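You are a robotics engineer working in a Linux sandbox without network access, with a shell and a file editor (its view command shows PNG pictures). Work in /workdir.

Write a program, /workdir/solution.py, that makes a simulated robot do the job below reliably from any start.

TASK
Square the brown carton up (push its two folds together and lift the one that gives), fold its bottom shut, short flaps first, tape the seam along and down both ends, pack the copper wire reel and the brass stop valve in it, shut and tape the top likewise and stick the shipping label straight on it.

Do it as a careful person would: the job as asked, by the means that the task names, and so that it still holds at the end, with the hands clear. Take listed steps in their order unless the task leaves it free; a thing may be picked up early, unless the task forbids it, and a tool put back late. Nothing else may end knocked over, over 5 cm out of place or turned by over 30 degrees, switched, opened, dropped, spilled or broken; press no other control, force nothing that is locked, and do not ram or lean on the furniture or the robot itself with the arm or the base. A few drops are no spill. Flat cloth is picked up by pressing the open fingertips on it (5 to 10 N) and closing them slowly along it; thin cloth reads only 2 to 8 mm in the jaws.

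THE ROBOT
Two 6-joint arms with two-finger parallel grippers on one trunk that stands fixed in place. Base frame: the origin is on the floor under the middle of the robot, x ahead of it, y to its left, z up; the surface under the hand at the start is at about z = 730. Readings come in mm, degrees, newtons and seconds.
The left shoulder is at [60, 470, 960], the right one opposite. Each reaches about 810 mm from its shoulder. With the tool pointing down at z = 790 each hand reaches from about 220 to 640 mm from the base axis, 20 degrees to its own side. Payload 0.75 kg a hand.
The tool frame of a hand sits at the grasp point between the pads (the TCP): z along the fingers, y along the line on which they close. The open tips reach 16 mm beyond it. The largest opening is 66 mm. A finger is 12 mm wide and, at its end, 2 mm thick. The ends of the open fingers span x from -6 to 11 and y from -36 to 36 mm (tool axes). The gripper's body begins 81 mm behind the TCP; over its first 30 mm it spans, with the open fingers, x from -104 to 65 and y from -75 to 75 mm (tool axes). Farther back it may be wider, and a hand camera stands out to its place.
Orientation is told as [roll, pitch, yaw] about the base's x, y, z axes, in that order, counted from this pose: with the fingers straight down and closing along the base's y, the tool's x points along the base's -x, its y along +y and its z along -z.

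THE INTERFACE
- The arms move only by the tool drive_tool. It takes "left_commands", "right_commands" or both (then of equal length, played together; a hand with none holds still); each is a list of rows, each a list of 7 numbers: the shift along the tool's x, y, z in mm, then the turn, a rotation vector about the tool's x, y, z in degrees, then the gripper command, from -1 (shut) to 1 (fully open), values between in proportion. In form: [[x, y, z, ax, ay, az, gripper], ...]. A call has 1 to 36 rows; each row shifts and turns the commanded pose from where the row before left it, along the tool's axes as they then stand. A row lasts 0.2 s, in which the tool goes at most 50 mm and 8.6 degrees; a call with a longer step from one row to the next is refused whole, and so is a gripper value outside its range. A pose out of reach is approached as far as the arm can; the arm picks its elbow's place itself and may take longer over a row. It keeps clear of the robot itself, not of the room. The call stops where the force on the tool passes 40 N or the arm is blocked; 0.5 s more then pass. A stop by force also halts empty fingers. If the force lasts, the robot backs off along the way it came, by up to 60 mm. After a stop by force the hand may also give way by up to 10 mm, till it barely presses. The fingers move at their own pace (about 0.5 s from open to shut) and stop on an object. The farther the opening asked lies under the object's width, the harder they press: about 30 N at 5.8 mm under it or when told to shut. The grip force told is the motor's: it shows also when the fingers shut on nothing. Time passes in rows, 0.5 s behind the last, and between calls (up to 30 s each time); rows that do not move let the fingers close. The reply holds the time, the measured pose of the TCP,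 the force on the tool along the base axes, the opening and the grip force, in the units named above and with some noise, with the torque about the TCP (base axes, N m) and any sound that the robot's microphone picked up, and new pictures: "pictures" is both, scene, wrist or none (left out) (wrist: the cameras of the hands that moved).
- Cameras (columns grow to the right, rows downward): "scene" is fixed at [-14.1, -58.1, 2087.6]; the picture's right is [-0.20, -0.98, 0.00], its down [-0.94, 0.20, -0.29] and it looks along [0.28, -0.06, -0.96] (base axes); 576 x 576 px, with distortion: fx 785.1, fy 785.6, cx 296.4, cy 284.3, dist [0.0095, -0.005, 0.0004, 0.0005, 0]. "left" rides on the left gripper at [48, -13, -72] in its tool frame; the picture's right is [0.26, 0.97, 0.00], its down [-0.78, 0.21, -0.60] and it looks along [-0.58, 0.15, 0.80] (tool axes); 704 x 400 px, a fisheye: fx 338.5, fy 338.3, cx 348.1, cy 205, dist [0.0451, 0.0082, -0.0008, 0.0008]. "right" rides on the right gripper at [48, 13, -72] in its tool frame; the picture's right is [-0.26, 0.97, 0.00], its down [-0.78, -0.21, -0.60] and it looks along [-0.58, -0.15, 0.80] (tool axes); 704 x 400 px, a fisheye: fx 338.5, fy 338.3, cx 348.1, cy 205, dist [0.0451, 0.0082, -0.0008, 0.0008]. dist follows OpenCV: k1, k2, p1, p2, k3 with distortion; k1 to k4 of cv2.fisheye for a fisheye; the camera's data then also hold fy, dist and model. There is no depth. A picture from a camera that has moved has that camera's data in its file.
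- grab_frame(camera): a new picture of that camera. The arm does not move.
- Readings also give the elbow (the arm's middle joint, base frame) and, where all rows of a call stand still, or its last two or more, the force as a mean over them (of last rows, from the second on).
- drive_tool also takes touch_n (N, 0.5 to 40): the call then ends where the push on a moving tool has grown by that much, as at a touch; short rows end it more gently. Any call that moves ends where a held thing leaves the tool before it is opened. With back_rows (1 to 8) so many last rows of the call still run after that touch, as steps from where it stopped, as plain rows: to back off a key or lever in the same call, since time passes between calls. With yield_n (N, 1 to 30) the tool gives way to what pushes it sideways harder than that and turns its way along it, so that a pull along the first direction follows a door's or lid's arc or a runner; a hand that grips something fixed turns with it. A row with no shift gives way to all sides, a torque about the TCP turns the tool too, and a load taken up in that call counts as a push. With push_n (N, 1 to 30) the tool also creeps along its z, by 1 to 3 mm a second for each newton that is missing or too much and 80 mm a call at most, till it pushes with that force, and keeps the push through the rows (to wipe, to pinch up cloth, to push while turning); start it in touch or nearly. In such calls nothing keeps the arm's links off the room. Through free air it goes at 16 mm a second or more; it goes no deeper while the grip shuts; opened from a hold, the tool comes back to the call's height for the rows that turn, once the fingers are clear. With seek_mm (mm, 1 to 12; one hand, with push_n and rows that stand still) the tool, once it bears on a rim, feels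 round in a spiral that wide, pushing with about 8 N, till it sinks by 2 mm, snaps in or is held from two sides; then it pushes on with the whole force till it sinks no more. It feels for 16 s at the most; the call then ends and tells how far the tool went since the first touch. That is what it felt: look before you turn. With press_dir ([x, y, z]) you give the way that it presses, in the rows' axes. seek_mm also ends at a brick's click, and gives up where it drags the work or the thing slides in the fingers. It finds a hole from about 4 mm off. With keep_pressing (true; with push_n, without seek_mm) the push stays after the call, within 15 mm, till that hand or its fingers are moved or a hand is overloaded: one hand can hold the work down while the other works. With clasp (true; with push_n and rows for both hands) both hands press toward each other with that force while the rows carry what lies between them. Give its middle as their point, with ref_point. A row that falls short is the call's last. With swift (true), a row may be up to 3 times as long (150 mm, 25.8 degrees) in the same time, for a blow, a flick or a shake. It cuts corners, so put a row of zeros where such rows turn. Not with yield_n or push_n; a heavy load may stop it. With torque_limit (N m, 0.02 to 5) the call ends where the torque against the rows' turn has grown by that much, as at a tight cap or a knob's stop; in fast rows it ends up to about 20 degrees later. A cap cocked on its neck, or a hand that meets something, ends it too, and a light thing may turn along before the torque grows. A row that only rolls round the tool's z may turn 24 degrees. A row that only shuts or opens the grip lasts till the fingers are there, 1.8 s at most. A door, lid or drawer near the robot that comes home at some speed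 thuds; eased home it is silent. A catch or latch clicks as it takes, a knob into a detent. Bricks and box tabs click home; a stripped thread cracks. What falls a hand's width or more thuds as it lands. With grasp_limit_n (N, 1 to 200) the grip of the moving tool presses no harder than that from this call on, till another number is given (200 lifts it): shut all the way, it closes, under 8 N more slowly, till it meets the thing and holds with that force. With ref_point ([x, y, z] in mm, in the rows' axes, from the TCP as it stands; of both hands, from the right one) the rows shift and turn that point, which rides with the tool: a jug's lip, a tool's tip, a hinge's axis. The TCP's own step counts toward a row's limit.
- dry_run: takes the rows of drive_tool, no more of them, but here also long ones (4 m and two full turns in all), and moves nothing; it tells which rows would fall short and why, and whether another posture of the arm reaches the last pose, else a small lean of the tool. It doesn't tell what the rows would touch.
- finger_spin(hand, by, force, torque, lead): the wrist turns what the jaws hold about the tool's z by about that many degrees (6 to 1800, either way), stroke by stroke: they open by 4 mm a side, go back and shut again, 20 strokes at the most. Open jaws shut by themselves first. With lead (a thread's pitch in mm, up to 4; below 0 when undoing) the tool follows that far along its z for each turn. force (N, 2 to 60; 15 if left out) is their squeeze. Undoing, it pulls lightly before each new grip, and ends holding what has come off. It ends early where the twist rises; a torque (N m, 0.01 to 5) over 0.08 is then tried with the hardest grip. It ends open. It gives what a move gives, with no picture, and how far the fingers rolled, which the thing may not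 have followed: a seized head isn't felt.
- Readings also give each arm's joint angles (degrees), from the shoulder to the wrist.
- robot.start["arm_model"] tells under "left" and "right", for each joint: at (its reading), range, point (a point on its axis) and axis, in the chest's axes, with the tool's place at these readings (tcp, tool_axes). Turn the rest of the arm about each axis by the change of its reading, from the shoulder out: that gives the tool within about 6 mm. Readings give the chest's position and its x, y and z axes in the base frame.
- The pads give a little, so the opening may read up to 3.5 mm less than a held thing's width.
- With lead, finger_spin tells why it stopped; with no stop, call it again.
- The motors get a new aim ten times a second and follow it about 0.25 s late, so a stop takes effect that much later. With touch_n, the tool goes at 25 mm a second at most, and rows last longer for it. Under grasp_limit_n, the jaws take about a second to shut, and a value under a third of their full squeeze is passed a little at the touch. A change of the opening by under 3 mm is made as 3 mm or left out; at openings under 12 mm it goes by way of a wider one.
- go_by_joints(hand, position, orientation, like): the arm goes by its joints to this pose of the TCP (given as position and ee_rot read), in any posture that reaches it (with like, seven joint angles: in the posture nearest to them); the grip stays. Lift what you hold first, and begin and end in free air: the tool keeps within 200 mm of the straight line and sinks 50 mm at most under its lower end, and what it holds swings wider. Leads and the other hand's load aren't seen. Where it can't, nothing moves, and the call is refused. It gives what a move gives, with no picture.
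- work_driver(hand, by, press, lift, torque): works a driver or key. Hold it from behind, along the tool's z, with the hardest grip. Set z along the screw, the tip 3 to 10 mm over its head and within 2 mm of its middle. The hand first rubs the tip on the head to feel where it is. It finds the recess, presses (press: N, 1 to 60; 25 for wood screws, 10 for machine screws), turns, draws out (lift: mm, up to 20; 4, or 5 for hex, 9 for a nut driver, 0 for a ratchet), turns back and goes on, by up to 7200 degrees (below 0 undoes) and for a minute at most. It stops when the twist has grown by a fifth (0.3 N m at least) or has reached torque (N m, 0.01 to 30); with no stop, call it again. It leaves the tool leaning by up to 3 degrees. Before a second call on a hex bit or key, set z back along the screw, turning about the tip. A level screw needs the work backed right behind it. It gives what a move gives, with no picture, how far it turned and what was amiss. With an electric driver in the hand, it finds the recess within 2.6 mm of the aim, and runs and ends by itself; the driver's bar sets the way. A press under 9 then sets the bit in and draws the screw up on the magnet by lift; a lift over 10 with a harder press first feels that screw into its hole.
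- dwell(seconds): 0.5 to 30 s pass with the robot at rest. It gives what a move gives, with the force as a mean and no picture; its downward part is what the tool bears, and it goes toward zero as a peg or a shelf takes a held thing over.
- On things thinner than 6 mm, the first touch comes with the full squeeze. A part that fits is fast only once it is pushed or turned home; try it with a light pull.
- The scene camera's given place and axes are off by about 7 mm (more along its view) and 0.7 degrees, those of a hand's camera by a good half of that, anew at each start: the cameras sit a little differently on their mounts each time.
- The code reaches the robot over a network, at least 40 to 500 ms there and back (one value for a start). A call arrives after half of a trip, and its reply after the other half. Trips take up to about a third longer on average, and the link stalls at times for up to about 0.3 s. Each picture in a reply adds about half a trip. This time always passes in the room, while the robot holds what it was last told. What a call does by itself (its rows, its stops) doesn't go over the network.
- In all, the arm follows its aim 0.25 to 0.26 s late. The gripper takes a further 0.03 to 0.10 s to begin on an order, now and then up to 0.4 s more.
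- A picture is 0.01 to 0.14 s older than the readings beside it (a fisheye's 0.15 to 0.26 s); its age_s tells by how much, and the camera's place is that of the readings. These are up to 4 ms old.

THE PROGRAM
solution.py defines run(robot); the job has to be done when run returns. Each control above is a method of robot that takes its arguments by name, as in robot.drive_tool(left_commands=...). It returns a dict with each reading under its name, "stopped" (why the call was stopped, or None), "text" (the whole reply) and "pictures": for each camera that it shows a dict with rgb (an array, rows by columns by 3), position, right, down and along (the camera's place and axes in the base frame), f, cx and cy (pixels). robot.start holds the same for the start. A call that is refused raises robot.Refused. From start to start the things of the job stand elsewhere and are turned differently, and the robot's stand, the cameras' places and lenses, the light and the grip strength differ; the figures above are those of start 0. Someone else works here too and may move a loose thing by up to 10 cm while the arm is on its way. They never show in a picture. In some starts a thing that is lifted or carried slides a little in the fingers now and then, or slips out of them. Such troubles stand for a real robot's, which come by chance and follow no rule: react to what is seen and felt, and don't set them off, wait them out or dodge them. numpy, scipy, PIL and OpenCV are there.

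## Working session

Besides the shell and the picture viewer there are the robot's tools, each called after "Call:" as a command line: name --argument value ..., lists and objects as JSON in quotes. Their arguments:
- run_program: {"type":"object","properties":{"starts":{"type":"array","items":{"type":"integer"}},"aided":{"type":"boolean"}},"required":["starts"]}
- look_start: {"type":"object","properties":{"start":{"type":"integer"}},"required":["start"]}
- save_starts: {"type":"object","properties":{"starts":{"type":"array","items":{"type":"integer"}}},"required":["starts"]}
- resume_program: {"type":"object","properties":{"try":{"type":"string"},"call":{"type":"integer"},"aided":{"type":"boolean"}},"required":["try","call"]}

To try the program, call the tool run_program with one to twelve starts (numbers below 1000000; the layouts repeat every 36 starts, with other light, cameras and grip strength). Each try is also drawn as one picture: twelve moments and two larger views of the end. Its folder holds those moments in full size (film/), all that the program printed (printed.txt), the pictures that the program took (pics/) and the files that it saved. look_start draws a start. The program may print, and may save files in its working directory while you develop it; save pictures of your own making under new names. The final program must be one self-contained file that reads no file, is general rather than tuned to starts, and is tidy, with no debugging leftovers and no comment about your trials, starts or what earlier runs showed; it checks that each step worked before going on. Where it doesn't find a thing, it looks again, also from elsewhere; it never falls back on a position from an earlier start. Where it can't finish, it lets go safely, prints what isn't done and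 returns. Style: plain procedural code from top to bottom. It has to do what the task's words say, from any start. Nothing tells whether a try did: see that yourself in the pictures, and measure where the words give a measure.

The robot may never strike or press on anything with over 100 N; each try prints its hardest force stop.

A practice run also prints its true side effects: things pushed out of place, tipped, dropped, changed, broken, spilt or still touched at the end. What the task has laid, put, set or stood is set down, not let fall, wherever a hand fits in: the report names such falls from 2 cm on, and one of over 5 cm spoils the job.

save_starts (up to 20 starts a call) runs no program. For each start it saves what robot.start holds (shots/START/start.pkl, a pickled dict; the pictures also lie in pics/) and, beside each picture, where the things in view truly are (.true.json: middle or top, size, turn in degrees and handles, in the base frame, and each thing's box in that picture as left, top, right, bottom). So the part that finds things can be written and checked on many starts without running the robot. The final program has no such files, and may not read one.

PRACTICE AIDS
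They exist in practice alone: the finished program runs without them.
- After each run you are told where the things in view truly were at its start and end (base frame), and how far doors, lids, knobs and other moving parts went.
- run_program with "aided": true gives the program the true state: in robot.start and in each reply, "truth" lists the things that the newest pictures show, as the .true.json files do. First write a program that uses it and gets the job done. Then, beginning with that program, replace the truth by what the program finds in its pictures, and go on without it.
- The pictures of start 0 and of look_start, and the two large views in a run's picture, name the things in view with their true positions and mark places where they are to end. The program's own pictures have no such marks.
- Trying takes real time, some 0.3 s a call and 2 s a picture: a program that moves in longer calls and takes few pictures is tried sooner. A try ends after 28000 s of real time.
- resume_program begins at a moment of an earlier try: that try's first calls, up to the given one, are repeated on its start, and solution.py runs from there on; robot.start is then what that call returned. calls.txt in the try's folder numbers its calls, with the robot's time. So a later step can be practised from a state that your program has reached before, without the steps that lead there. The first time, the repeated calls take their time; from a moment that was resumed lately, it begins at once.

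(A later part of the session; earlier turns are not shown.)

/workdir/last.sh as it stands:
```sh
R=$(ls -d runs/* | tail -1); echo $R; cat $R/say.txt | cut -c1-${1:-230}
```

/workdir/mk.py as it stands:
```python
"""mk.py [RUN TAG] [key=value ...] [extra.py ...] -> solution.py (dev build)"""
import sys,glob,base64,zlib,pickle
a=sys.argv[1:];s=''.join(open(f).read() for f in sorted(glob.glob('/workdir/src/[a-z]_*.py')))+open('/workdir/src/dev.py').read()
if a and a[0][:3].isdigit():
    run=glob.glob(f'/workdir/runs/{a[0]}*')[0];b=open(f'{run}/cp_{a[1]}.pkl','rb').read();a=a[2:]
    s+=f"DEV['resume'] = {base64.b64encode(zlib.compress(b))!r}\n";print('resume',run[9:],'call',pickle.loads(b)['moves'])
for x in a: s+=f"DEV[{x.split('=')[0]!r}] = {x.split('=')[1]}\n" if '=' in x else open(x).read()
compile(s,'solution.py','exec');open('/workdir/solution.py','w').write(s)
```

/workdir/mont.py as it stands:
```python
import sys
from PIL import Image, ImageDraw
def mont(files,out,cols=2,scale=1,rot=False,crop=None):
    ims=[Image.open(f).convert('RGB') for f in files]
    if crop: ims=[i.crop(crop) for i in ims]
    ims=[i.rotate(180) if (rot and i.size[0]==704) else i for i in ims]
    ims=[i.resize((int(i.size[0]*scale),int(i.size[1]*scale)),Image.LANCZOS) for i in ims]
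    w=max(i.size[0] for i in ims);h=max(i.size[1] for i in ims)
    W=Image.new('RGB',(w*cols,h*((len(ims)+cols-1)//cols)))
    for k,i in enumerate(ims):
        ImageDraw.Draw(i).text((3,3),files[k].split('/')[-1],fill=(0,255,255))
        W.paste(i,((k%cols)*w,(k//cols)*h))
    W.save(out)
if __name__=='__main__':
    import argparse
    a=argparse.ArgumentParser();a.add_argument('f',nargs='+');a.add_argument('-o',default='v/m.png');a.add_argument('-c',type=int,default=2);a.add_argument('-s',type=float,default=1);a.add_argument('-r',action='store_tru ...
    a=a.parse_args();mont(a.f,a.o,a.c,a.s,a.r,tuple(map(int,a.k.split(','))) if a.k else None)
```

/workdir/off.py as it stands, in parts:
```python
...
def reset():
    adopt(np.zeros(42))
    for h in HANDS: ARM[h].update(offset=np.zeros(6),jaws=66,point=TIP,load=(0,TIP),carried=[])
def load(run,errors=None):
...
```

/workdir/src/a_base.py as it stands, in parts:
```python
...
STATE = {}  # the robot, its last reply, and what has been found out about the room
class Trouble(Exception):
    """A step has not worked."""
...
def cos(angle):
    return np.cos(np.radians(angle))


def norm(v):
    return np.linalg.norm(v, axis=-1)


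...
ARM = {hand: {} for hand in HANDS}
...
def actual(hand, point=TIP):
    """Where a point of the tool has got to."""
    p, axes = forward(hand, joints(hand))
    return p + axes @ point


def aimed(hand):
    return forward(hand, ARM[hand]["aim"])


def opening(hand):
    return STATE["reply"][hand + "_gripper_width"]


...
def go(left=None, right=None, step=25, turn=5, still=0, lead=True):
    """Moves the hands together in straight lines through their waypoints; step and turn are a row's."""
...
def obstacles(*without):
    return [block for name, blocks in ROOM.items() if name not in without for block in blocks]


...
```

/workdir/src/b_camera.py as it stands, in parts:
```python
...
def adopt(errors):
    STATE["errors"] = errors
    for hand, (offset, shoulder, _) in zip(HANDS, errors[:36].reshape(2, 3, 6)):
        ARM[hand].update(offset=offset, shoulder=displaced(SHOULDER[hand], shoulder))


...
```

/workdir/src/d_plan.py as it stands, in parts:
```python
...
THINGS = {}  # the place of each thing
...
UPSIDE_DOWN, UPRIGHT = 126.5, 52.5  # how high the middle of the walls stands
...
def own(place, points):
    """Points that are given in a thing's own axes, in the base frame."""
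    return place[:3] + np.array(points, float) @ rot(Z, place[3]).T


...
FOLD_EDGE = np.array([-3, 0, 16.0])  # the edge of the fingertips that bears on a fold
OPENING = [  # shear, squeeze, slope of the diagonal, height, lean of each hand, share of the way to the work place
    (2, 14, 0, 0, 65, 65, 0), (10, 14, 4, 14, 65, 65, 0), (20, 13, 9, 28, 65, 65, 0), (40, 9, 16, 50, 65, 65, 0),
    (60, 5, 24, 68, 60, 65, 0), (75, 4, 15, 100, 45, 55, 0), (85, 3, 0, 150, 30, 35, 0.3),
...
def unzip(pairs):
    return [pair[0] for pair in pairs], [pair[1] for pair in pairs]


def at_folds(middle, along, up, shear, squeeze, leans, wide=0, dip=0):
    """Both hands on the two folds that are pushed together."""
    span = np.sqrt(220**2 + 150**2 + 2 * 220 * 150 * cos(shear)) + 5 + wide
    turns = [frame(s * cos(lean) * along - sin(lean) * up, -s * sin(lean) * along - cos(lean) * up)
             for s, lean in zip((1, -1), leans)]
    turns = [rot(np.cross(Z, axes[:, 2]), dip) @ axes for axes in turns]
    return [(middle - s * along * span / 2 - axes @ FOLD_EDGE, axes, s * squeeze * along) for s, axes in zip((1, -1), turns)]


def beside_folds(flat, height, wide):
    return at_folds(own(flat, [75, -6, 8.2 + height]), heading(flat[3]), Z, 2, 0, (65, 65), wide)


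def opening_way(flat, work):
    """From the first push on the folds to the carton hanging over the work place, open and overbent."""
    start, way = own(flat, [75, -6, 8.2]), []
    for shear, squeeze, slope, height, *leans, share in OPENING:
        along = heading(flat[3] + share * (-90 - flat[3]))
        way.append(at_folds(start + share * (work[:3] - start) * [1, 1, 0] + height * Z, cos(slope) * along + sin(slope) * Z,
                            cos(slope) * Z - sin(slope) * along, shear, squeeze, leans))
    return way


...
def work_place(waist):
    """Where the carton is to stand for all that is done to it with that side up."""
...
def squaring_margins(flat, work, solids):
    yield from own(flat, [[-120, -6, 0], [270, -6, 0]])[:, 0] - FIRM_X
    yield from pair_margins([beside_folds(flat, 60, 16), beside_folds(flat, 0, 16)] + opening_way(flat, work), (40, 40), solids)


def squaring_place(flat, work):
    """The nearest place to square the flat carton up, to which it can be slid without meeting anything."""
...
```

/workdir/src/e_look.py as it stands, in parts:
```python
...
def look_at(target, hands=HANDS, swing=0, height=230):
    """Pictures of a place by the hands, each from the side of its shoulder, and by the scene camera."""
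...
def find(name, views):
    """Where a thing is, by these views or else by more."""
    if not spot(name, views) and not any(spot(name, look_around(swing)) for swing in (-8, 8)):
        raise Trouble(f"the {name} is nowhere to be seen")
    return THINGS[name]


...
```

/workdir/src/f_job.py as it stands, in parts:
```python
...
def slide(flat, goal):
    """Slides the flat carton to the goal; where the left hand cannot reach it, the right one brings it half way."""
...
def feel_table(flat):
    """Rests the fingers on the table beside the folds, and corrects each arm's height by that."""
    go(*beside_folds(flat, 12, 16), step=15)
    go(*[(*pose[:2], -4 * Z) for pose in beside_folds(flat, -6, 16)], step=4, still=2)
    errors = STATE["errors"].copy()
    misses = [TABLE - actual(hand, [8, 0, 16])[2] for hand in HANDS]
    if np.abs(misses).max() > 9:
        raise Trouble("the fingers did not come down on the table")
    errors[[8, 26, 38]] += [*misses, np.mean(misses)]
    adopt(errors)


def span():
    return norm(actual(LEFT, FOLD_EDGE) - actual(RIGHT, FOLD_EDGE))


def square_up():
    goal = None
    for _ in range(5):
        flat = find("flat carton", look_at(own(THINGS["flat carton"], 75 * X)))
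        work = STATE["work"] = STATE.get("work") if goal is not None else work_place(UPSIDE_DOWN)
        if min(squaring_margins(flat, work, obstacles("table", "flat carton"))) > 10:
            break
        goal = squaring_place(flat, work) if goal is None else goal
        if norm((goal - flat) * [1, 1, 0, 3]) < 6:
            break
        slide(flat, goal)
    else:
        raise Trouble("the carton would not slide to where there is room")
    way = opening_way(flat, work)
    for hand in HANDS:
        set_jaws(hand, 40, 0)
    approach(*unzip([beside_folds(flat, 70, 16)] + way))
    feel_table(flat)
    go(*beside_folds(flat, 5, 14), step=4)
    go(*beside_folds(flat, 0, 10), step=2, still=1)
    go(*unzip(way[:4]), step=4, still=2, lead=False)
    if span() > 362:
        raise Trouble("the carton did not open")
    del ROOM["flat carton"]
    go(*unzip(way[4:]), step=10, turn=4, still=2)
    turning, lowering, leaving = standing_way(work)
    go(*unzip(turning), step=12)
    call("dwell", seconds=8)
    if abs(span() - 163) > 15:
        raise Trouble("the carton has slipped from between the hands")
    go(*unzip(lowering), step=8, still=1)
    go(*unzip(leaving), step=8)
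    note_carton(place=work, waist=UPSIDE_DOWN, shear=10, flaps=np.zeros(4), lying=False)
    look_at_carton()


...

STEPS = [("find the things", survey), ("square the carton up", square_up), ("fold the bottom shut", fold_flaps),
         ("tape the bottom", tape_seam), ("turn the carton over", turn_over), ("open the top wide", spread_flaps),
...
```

View /workdir/runs/055_start1/film.png

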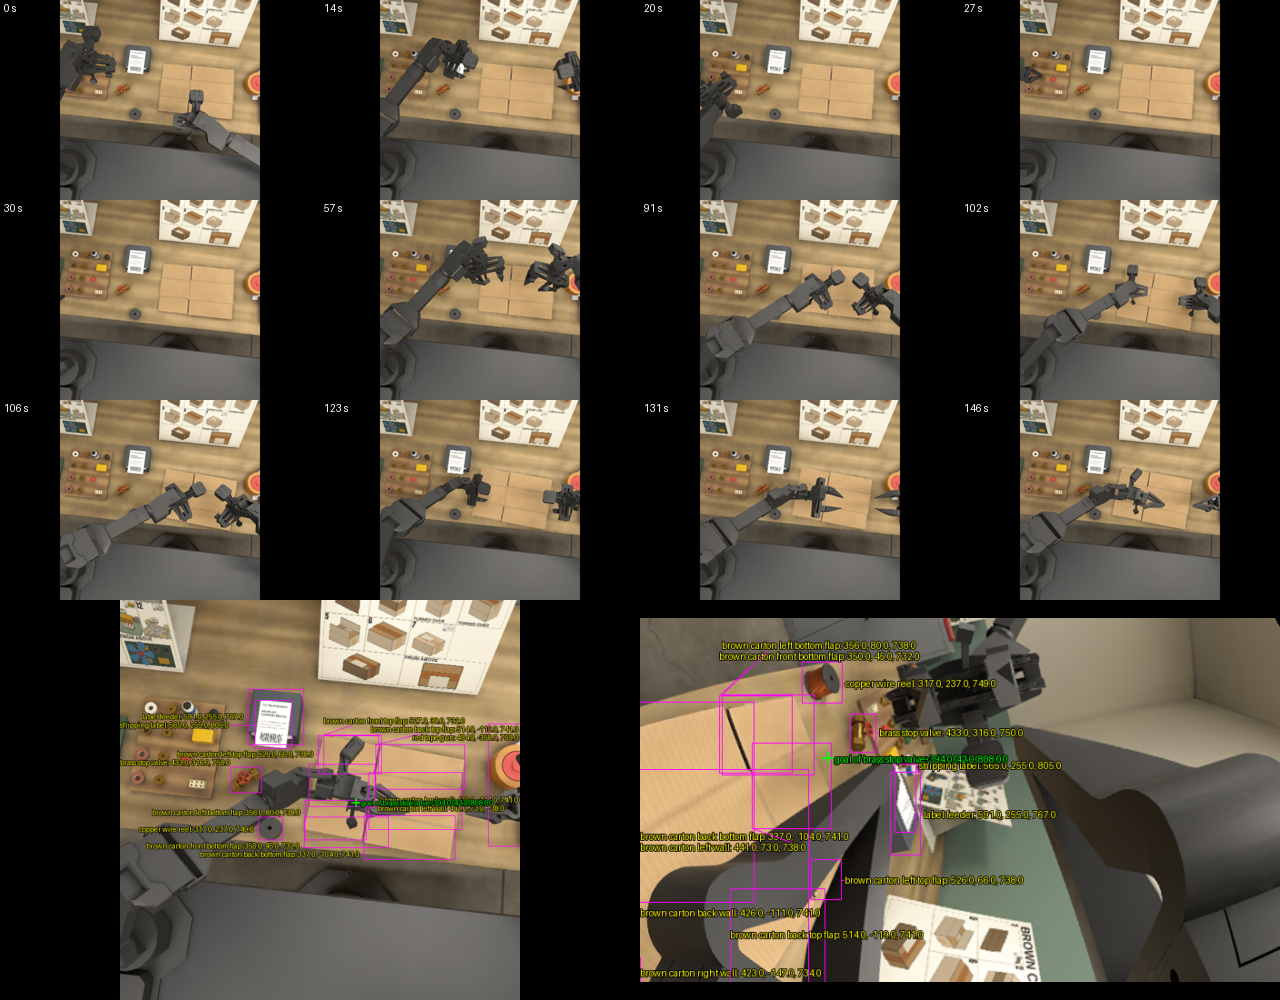

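```bash
cd /workdir; export OMP_NUM_THREADS=1 OPENBLAS_NUM_THREADS=1; cat > tl.py <<'E'
"""tl.py RUN A B [x y z]: actual and aimed place of each arm's point over calls A..B"""
exec(open('/workdir/off.py').read())
run=glob.glob(f'/workdir/runs/{sys.argv[1]}*')[0];D=pickle.load(open(run+'/log.pkl','rb'));reset()
cps=sorted(pickle.load(open(f,'rb'))['moves'] for f in glob.glob(run+'/cp_*.pkl'));first=cps[0] if cps and cps[0]>2 else 0
np.set_printoptions(precision=0)
for i,r in enumerate(D['log']):
    n=i+first
    if not int(sys.argv[2])<=n<=int(sys.argv[3]) or r['control'] in('grab_frame','start'): continue
    STATE['reply']=r;o=f"#{n} t{r['time_s']:.0f}"
    for h in HANDS:
        ARM[h].update(r['arm'][h]);pt=np.array(sys.argv[4:7],float) if len(sys.argv)>4 else ARM[h]['point'];p,R=aimed(h);a=actual(h,pt)
        o+=f" | {h[0]} {a} d{a-p-R@pt} F{ARM[h]['push']} w{opening(h):.0f}"
    print(o)
E
python3 tl.py 055 38 54 -3 0 16
```

```text
#38 t96 | l [478.  71. 822.] d[2. 1. 2.] F[0. 0. 0.] w0 | r [ 477. -202.  821.] d[ 2. -1.  0.] F[0. 0. 0.] w0
#39 t102 | l [445.  66. 743.] d[6. 6. 3.] F[0. 0. 0.] w0 | r [ 420. -209.  745.] d[4. 0. 5.] F[0. 0. 0.] w0
#40 t103 | l [439.  59. 821.] d[-0. -1.  0.] F[0. 0. 0.] w0 | r [ 416. -208.  822.] d[0. 1. 1.] F[0. 0. 0.] w0
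#41 t106 | l [365.  23. 882.] d[-2.  1. -0.] F[0. 0. 0.] w66 | r [ 358. -141.  886.] d[2. 3. 4.] F[0. 0. 0.] w66
#45 t109 | l [438. 135. 808.] d[-1.  2. -0.] F[0. 0. 0.] w40 | r [ 405. -258.  808.] d[-1. -1. -0.] F[0. 0. 0.] w40
#46 t110 | l [435. 136. 749.] d[-4.  3. -2.] F[0. 0. 0.] w40 | r [ 404. -258.  748.] d[-3. -2. -2.] F[0. 0. 0.] w40
#47 t112 | l [437. 136. 737.] d[-2.  3.  5.] F[ 0.  0. -4.] w38 | r [ 404. -258.  736.] d[-2. -2.  4.] F[ 0.  0. -4.] w37
#48 t114 | l [440. 134. 743.] d[ 0.  1. -0.] F[0. 0. 0.] w40 | r [ 406. -255.  743.] d[-0.  1. -0.] F[0. 0. 0.] w40
#49 t115 | l [442. 129. 741.] d[ 3. -1.  2.] F[0. 0. 0.] w40 | r [ 408. -252.  739.] d[1. 1. 1.] F[0. 0. 0.] w40
#50 t123 | l [425.  79. 755.] d[-12. -29.  15.] F[-1. -9.  2.] w40 | r [ 399. -209.  830.] d[-9. 22. -7.] F[ 1.  9. -2.] w40
#51 t131 | l [372. -49. 978.] d[-28. -20.   5.] F[  0. -11.   0.] w40 | r [ 385. -170.  978.] d[-15.  20.   5.] F[-0. 11.  0.] w40
#52 t132 | l [365. -54. 989.] d[-35. -24.   6.] F[  0. -14.   0.] w40 | r [ 380. -165.  988.] d[-20.  25.   5.] F[-0. 14.  0.] w40
#53 t137 | l [367. -52. 986.] d[-33. -22.   3.] F[  0. -14.   0.] w40 | r [ 381. -167.  984.] d[-19.  23.   1.] F[ 0. 14.  0.] w40
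#54 t146 | l [366. -52. 984.] d[-34. -22.   1.] F[  0. -14.   0.] w40 | r [ 381. -167.  983.] d[-19.  23.  -0.] F[ 0. 14.  0.] w40
```

```bash
cd /workdir; export OMP_NUM_THREADS=1 OPENBLAS_NUM_THREADS=1; ls runs/022_start1 runs/012_start1 | head -30; grep -v "^ *$" runs/022_start1/say.txt | head -24 | cut -c1-260; python3 - <<'E'
exec(open('/workdir/off.py').read())
reset();E=pickle.load(open('runs/055_start1/log.pkl','rb'))['log'][-1]['errors'];adopt(E)
L=pickle.load(open('runs/022_start1/log.pkl','rb'))
L=L['log'] if isinstance(L,dict) else L
for i,r in enumerate(L[:10]):
    if 'left_position' not in r: continue
    STATE['reply']=r;print(i,[actual(h,FOLD_EDGE) for h in HANDS])
E
```

```text
runs/012_start1:
calls.txt
film
film.png
log.pkl
pics
printed.txt
say.txt
solution.py

runs/022_start1:
calls.txt
film
film.png
log.pkl
pics
printed.txt
say.txt
solution.py
#1 3.9  |l [464. 149. 881.] e[-2. -1. -3.] F[-1.  2.  3.] w40 |r [ 464. -259.  881.] e[-2. -1. -3.] F[ 7.  2. -3.] w40  lw=2 rton[470.  20. 732.]y-90t0 rw=2
#2 6.1  |l [464. 148. 776.] e[-2. -0. -2.] F[ 0. -0.  3.] w40 |r [ 464. -258.  776.] e[-2.  2. -2.] F[ 1. -0.  2.] w40  lw=2 rton[470.  20. 732.]y-90t0 rw=2
#3 7.8  |l [464. 146. 751.] e[ 0. -0. -1.] F[-5.  3.  3.] w40 |r [ 464. -256.  751.] e[-3.  6. -1.] F[-5. -1.  4.] w40  lw=2 rton[470.  20. 732.]y-90t0 rw=2
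#4 9.4  |l [464. 129. 751.] e[ 8. 10. -1.] F[-6.  9.  5.] w40 |r [ 464. -239.  751.] e[ 3. -7. -1.] F[-6. -8.  4.] w40  lw=2 rton[472.  23. 732.]y-91t0 rw=2
#5 11.1  |l [464. 112. 751.] e[19. 28. -1.] F[-7. 18.  9.] w40 |r [ 464. -222.  751.] e[ 12. -24.  -2.] F[ -5. -15.   7.] w40  lw=2 rton[482.  23. 732.]y-91t0 rw=2
      gap 367.8 diag 369.9 th 2.0
#6 14.8  |l [464. 111. 753.] e[23. 26. -1.] F[-7. 15. 13.] w40 |r [ 464. -217.  805.] e[  8. -29. -17.] F[  1. -11.  -4.] w40  lw=14 rton[487.  18. 735.]y-91t1 rw=14
      gap 365.6 diag 367.3 th 14.0
#7 17.7  |l [464.  92. 754.] e[22. 19. 13.] F[-13.  16.  24.] w40 |r [ 464. -191.  881.] e[ 4. -9.  0.] F[-6. -7.  2.] w40  ft=1 lw=66 rton[487. -12. 744.]y-92t6 rw=66
      gap 311.9 diag 311.8 th 66.5
#8 21.4  |l [414.  96. 894.] e[ 2.  4. -9.] F[ 6. -1. -5.] w40 |r [ 414. -205.  895.] e[ 0. -3. -1.] F[ 2. -2.  1.] w40  ft=1 lw=84 rton[427.  -8. 819.]y-90t31 rw=84
      gap 277.5 diag 277.9 th 84.5
#9 27.8  |l [387.  96. 888.] e[ 5.  5. -2.] F[1. 1. 3.] w40 |r [ 387. -206.  888.] e[ 1. -4. -1.] F[-1. -2.  1.] w39  ft=1 lw=76 rt=1 rton[382.  -6. 840.]y-109t41 rw=76
      gap 278.9 diag 294.2 th 76.3
#10 30.3  |l [387.  72. 864.] e[ 5.  3. -3.] F[-4.  5.  4.] w40 |r [ 387. -182.  864.] e[ 1. -0. -1.] F[-5. -4.  3.] w39  ft=1 lw=104 rt=1 rton[406. -24. 806.]y-97t41 rw=104
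      gap 224.9 diag 234.4 th 104.0
#11 32.2  |l [387.  61. 864.] e[11.  8.  2.] F[-6. 10.  7.] w41 |r [ 387. -171.  864.] e[0. 1. 2.] F[-6. -5.  6.] w40  ft=1 lw=112 rt=1 rton[410. -27. 808.]y-99t44 rw=112
      gap 206.8 diag 214.4 th 112.2
#12 34.3  |l [387.  48. 864.] e[17. 12.  4.] F[-4. 11.  8.] w41 |r [ 387. -158.  864.] e[2. 1. 3.] F[-3. -4.  6.] w40  ft=1 lw=122 rt=1 rton[414. -34. 809.]y-100t45 rw=122
      gap 186.2 diag 190.3 th 121.7
#13 36.1  |l [387.  35. 864.] e[17. 10.  2.] F[-3.  8.  6.] w40 |r [ 387. -145.  864.] e[2. 0. 1.] F[-5. -6.  4.] w39  ft=1 lw=135 rton[412. -50. 808.]y-102t44 rw=135
      gap 159.7 diag 155.7 th 135.0
#14 38.2  |l [387.  59. 857.] e[ 2.  3. -5.] F[ 4. -2. -3.] w40 |r [ 387. -169.  857.] e[-2. -1. -1.] F[ 1. -0.  1.] w39  ft=1 lw=120 rton[403. -41. 801.]y-96t39 rw=120
      gap 199.1 diag 196.0 th 119.5
0 [array([ 429.1,  337.3, 1041.8]), array([289.9, -15.9, 922.5])]
1 [array([462.4, 140.8, 863.4]), array([ 462.6, -250.7,  863.9])]
2 [array([462.4, 140.5, 759.5]), array([ 462. , -247.1,  760.1])]
3 [array([464.3, 138.3, 735.5]), array([ 461.2, -241. ,  735.9])]
4 [array([472.1, 132.2, 735.1]), array([ 467.5, -237.4,  735.7])]
5 [array([483.6, 132.4, 735.1]), array([ 476.8, -237.3,  735.3])]
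6 [array([488.4, 127.2, 738.5]), array([ 472. , -238.4,  772.5])]
7 [array([487.3,  98. , 758.1]), array([ 468.3, -197. ,  863.9])]
8 [array([416.2,  85.7, 877.4]), array([ 414.7, -193.8,  885.8])]
9 [array([389.7,  86.8, 884.2]), array([ 385.8, -194.4,  886.3])]
```

```bash
cd /workdir; export OMP_NUM_THREADS=1 OPENBLAS_NUM_THREADS=1; python3 - <<'E'
p='src/d_plan.py';s=open(p).read()
s=s.replace("[75, -6, 8.2 + height]","[75, -6, 4.6 + height]").replace("own(flat, [75, -6, 8.2]), []","own(flat, [75, -6, 4]), []")
s=s.replace("(2, 14, 0, 0, 65, 65, 0), (10, 14, 4, 14, 65, 65, 0), (20, 13, 9, 28, 65, 65, 0), (40, 9, 16, 50, 65, 65, 0)","(2, 15, 0, 0, 65, 65, 0), (10, 15, 4, 12, 65, 65, 0), (20, 14, 9, 28, 65, 65, 0), (40, 9, 16, 50, 65, 65, 0)")
s=s.replace("np.sqrt(220**2 + 150**2 + 2 * 220 * 150 * cos(shear)) + 5 + wide","np.sqrt(220**2 + 150**2 + 2 * 220 * 150 * cos(shear)) + shear / 30 + wide")
s=s.replace("beside_folds(flat, 60, 16), beside_folds(flat, 0, 16)","beside_folds(flat, 60, 20), beside_folds(flat, 0, 20)")
open(p,'w').write(s)
p='src/f_job.py';s=open(p).read()
s=s.replace("beside_folds(flat, 12, 16)","beside_folds(flat, 14, 20)").replace("beside_folds(flat, -6, 16)","beside_folds(flat, -3, 20)").replace("beside_folds(flat, 70, 16)","beside_folds(flat, 70, 20)")
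s=s.replace('''def square_up():
    goal = None
    for _ in range(5):
        flat = find("flat carton", look_at(own(THINGS["flat carton"], 75 * X)))
        work = STATE["work"] = STATE.get("work") if goal is not None else work_place(UPSIDE_DOWN)
        if min(squaring_margins(flat, work, obstacles("table", "flat carton"))) > 10:
            break
        goal = squaring_place(flat, work) if goal is None else goal
        if norm((goal - flat) * [1, 1, 0, 3]) < 6:
            break
        slide(flat, goal)
    else:
        raise Trouble("the carton would not slide to where there is room")
''','''def make_room():
    work, goal = STATE["work"], _ = work_place(UPSIDE_DOWN), None
    for _ in range(5):
        flat = find("flat carton", look_at(own(THINGS["flat carton"], 75 * X)))
        if min(squaring_margins(flat, work, obstacles("table", "flat carton"))) > 10:
            return
        goal = squaring_place(flat, work) if goal is None else goal
        if norm((goal - flat) * [1, 1, 0, 3]) < 8:
            return
        slide(flat, goal)
    raise Trouble("the carton would not slide to where there is room")


def square_up():
    flat, work = THINGS["flat carton"], STATE["work"]
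''')
s=s.replace('''    go(*beside_folds(flat, 5, 14), step=4)
    go(*beside_folds(flat, 0, 10), step=2, still=1)
    go(*unzip(way[:4]), step=4, still=2, lead=False)
''','''    go(*beside_folds(flat, 0, -6), step=2)
    go(*way[0], still=2, lead=False)
    if span() < 360:
        raise Trouble("a hand has slipped over its fold")
    go(*unzip(way[1:4]), step=4, still=2, lead=False)
''')
s=s.replace("abs(span() - 163) > 15","abs(span() - 160) > 15")
s=s.replace('("square the carton up", square_up)','("make room around the carton", make_room), ("square the carton up", square_up)')
open(p,'w').write(s)
E
python3 mk.py 055 1
```

```text
resume runs/055_start1 call 33
```

Call:
resume_program --try "runs/055_start1" --call 33 --aided true

```text
start 1: the program ran to its end; ended at 116 s after 21 calls; force stops 0; side effects: none; picture: runs/056_start1/film.png
truly, at the start (base frame, mm): brown carton middle [470.0, 20.0, 732.0], turned -90.0 degrees; copper wire reel middle [317.0, 237.0, 749.0], turned 128.0 degrees; brown carton inside top [425.0, 20.0, 808.0], turned -90.0 degrees; brass stop valve middle [433.0, 316.0, 750.0], turned -51.0 degrees; shipping label middle [565.0, 255.0, 805.0], turned -90.0 degrees; brown carton front bottom flap middle [381.0, 20.0, 732.0], turned to 0.0 degrees (shut 90.0, open 0.0); brown carton left bottom flap middle [385.0, 55.0, 738.0], turned to 0.0 degrees (shut 90.0, open 0.0); brown carton back bottom flap middle [381.0, -130.0, 741.0], turned to 0.0 degrees (shut 90.0, open 0.0); brown carton left wall middle [470.0, 55.0, 738.0], turned to 2.0 degrees (shut 90.0, open 0.0); brown carton back wall middle [470.0, -130.0, 741.0], turned to 178.0 degrees (shut 90.0, open 0.0); terminal block middle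 [407.0, 433.0, 748.0], turned -90.0 degrees; terminal cover middle [531.0, 436.0, 751.0], turned -90.0 degrees; brown carton left top flap middle [555.0, 55.0, 738.0], turned to 0.0 degrees (shut 90.0, open 0.0); brown carton front top flap middle [559.0, 20.0, 732.0], turned to 0.0 degrees (shut 90.0, open 0.0); shaft cap middle [469.0, 475.0, 746.0], turned -90.0 degrees; label feeder middle [591.0, 255.0, 767.0], turned -90.0 degrees
truly, at the end (base frame, mm): brown carton middle [399.0, -8.0, 732.0], turned -87.0 degrees; copper wire reel middle [317.0, 237.0, 749.0], turned 128.0 degrees; brown carton inside top [354.0, -10.0, 808.0], turned -87.0 degrees; brass stop valve middle [433.0, 316.0, 750.0], turned -51.0 degrees; shipping label middle [565.0, 255.0, 805.0], turned -90.0 degrees; brown carton back wall middle [405.0, -112.0, 843.0], turned to 134.5 degrees (shut 90.0, open 0.0); brown carton back bottom flap middle [316.0, -117.0, 843.0], turned to 0.0 degrees (shut 90.0, open 0.0); brown carton back top flap middle [494.0, -107.0, 843.0], turned to -0.0 degrees (shut 90.0, open 0.0); brown carton right wall middle [408.0, -171.0, 786.0], turned to 45.5 degrees (shut 90.0, open 0.0); brown carton left wall middle [396.0, 51.0, 789.0], turned to 45.5 degrees (shut 90.0, open 0.0); brown carton left bottom flap middle [311.0, 46.0, 789.0], turned to 0.1 degrees (shut 90.0, open 0.0); brown carton left top flap middle [480.0, 56.0, 789.0], turned to 0.1 degrees (shut 90.0, open 0.0); brown carton front bottom flap middle [310.0, -13.0, 732.0], turned to 0.2 degrees (shut 90.0, open 0.0); brown carton front top flap middle [488.0, -3.0, 732.0], turned to 0.2 degrees (shut 90.0, open 0.0); red tape gun middle [494.0, -358.0, 759.0], turned 5.0 degrees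; label feeder middle [591.0, 255.0, 767.0], turned -90.0 degrees
truly, parts that move: brown carton front bottom flap turns from 90 (shut) to 0 (open) degrees: 0 at the start, 0 to 0.2 on the way, 0.2 at the end; brown carton left bottom flap turns from 90 (shut) to 0 (open) degrees: 0 at the start, 0 to 0.1 on the way, 0.1 at the end; brown carton back bottom flap turns from 90 (shut) to 0 (open) degrees: 0 at the start, 0 to 0 on the way, 0 at the end; brown carton left wall turns from 90 (shut) to 0 (open) degrees: 2 at the start, 2 to 45.5 on the way, 45.5 at the end; brown carton back wall turns from 90 (shut) to 0 (open) degrees: 178 at the start, 134.5 to 178 on the way, 134.5 at the end; brown carton left top flap turns from 90 (shut) to 0 (open) degrees: 0 at the start, 0 to 0.1 on the way, 0.1 at the end; brown carton front top flap turns from 90 (shut) to 0 (open) degrees: 0 at the start, 0 to 0.3 on the way, 0.2 at the end; brown carton back top flap turns from 90 (shut) to 0 (open) degrees: 0 at the start, 0 to 0 on the way, -0 at the end
```

```bash
cd /workdir; ./last.sh 320
```

```text
runs/056_start1
== 1 call 33 t58.3
   work_place #33 [ 400. -110.    0.] m25
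   spot flat carton [471.  19. -90.] err [0.9, -0.7, 0.0] sc 0.60
   squaring_place #37 [430.  10. -95.] m15
   slide #40 w 0.0 0.0
   spot flat carton [437.  14. -94.] err [0.9, -0.9, -0.3] sc 0.54
== 2 call 44 t75.7
   feel_table #47 [-2.3, -1.2]
   span #49 368.3
   span #50 346.6
   span #54 116.2
ERR Traceback (most recent call last):
  File "solution.py", line 1604, in run
    step()
    ~~~~^^
  File "solution.py", line 1283, in square_up
    raise Trouble("the carton has slipped from between the hands")
<run_path>.Trouble: the carton has slipped from between the hands
```

```bash
cd /workdir; export OMP_NUM_THREADS=1 OPENBLAS_NUM_THREADS=1; python3 tl.py 056 45 54 -3 0 16; ls runs/056_start1/film; python3 mont.py runs/056_start1/film/*{07,08,09,10}*.png -c 4 -s 0.66 -o v/m.png
```

```text
#45 t79 | l [439. 135. 807.] d[-0.  1.  2.] F[0. 0. 0.] w40 | r [ 409. -256.  804.] d[-1. -1. -1.] F[0. 0. 0.] w40
#46 t80 | l [436. 137. 747.] d[-4.  3. -2.] F[0. 0. 0.] w40 | r [ 408. -257.  747.] d[-3. -2. -2.] F[0. 0. 0.] w40
#47 t82 | l [439. 136. 737.] d[-1.  2.  5.] F[ 0.  0. -4.] w38 | r [ 409. -257.  736.] d[-2. -3.  4.] F[ 0.  0. -4.] w38
#48 t85 | l [443. 127. 735.] d[4. 6. 1.] F[0. 0. 0.] w40 | r [ 413. -242.  737.] d[ 1. -0.  2.] F[0. 0. 0.] w40
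#49 t87 | l [444. 125. 736.] d[5. 1. 2.] F[ -1. -15.   0.] w40 | r [ 415. -242.  738.] d[3. 3. 4.] F[ 1. 15.  0.] w40
#50 t94 | l [441. 106. 740.] d[ 4. -2.  4.] F[-1. -9.  2.] w40 | r [ 416. -228.  829.] d[ 3. -0. -3.] F[ 1.  9. -2.] w40
#51 t102 | l [373. -49. 972.] d[-27. -19.   3.] F[  0. -11.   0.] w40 | r [ 385. -171.  974.] d[-15.  19.   5.] F[-0. 11.  0.] w40
#52 t103 | l [367. -54. 983.] d[-33. -24.   4.] F[  0. -14.   0.] w40 | r [ 381. -166.  984.] d[-19.  24.   5.] F[-0. 14.  0.] w40
#53 t108 | l [368. -53. 984.] d[-32. -23.   1.] F[  0. -14.   0.] w40 | r [ 382. -168.  984.] d[-18.  22.   1.] F[ 0. 14.  0.] w40
#54 t116 | l [367. -53. 982.] d[-33. -23.  -1.] F[  0. -14.   0.] w40 | r [ 381. -168.  983.] d[-19.  22.  -0.] F[ 0. 14.  0.] w40
00_0s.png
01_6s.png
02_20s.png
03_26s.png
04_39s.png
05_57s.png
06_72s.png
07_76s.png
08_94s.png
09_102s.png
10_116s.png
11_116s.png
```

```bash
cd /workdir; python3 mont.py runs/056_start1/film/0{8,9}*.png runs/056_start1/film/10*.png -c 3 -s 1 -k 150,120,576,420 -o v/m.png
```

```text
(no output)
```

View /workdir/v/m.png

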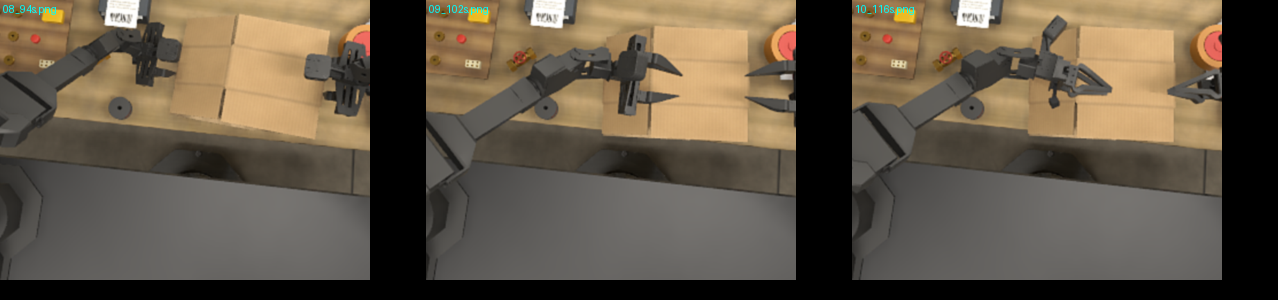

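```bash
cd /workdir; ls; wc -l src/*.py
```

```text
cam.py
col.py
dv.py
e10.py
e11.py
e11b.py
e12.py
e13.py
e14.py
e15.py
e16.py
e17.py
e18.py
e19.py
e2.py
e20.py
e21.py
e22.py
e23.py
e24.py
e25.py
e26.py
e27.py
e28.py
e29.py
e3.py
e30.py
e31.py
e32.py
e33.py
e34.py
e35.py
e36.py
e37.py
e38.py
e39.py
e4.py
e5.py
e6.py
e7.py
e8.py
e9.py
explore1.py
fake.py
fake2.py
fliplib.py
gunlib.py
kfit.py
kin.py
last.sh
lay.py
lib0.py
lib1.py
lib2.py
mk.py
mk.sh
mk2.sh
mont.py
off.py
pics
runs
sag.py
sag2.py
sfm.py
shots
solution.py
src
start0
stiff.py
survey_opt.py
survey_opt2.py
t.py
t1.py
t2.py
t3.py
t4.py
t5.py
t6.py
t7.py
t8.py
t9.py
tl.py
truths.py
v
x1.py
  393 src/a_base.py
  178 src/b_camera.py
  181 src/c_find.py
  356 src/d_plan.py
   84 src/dev.py
   86 src/e_look.py
  329 src/f_job.py
 1607 total
```

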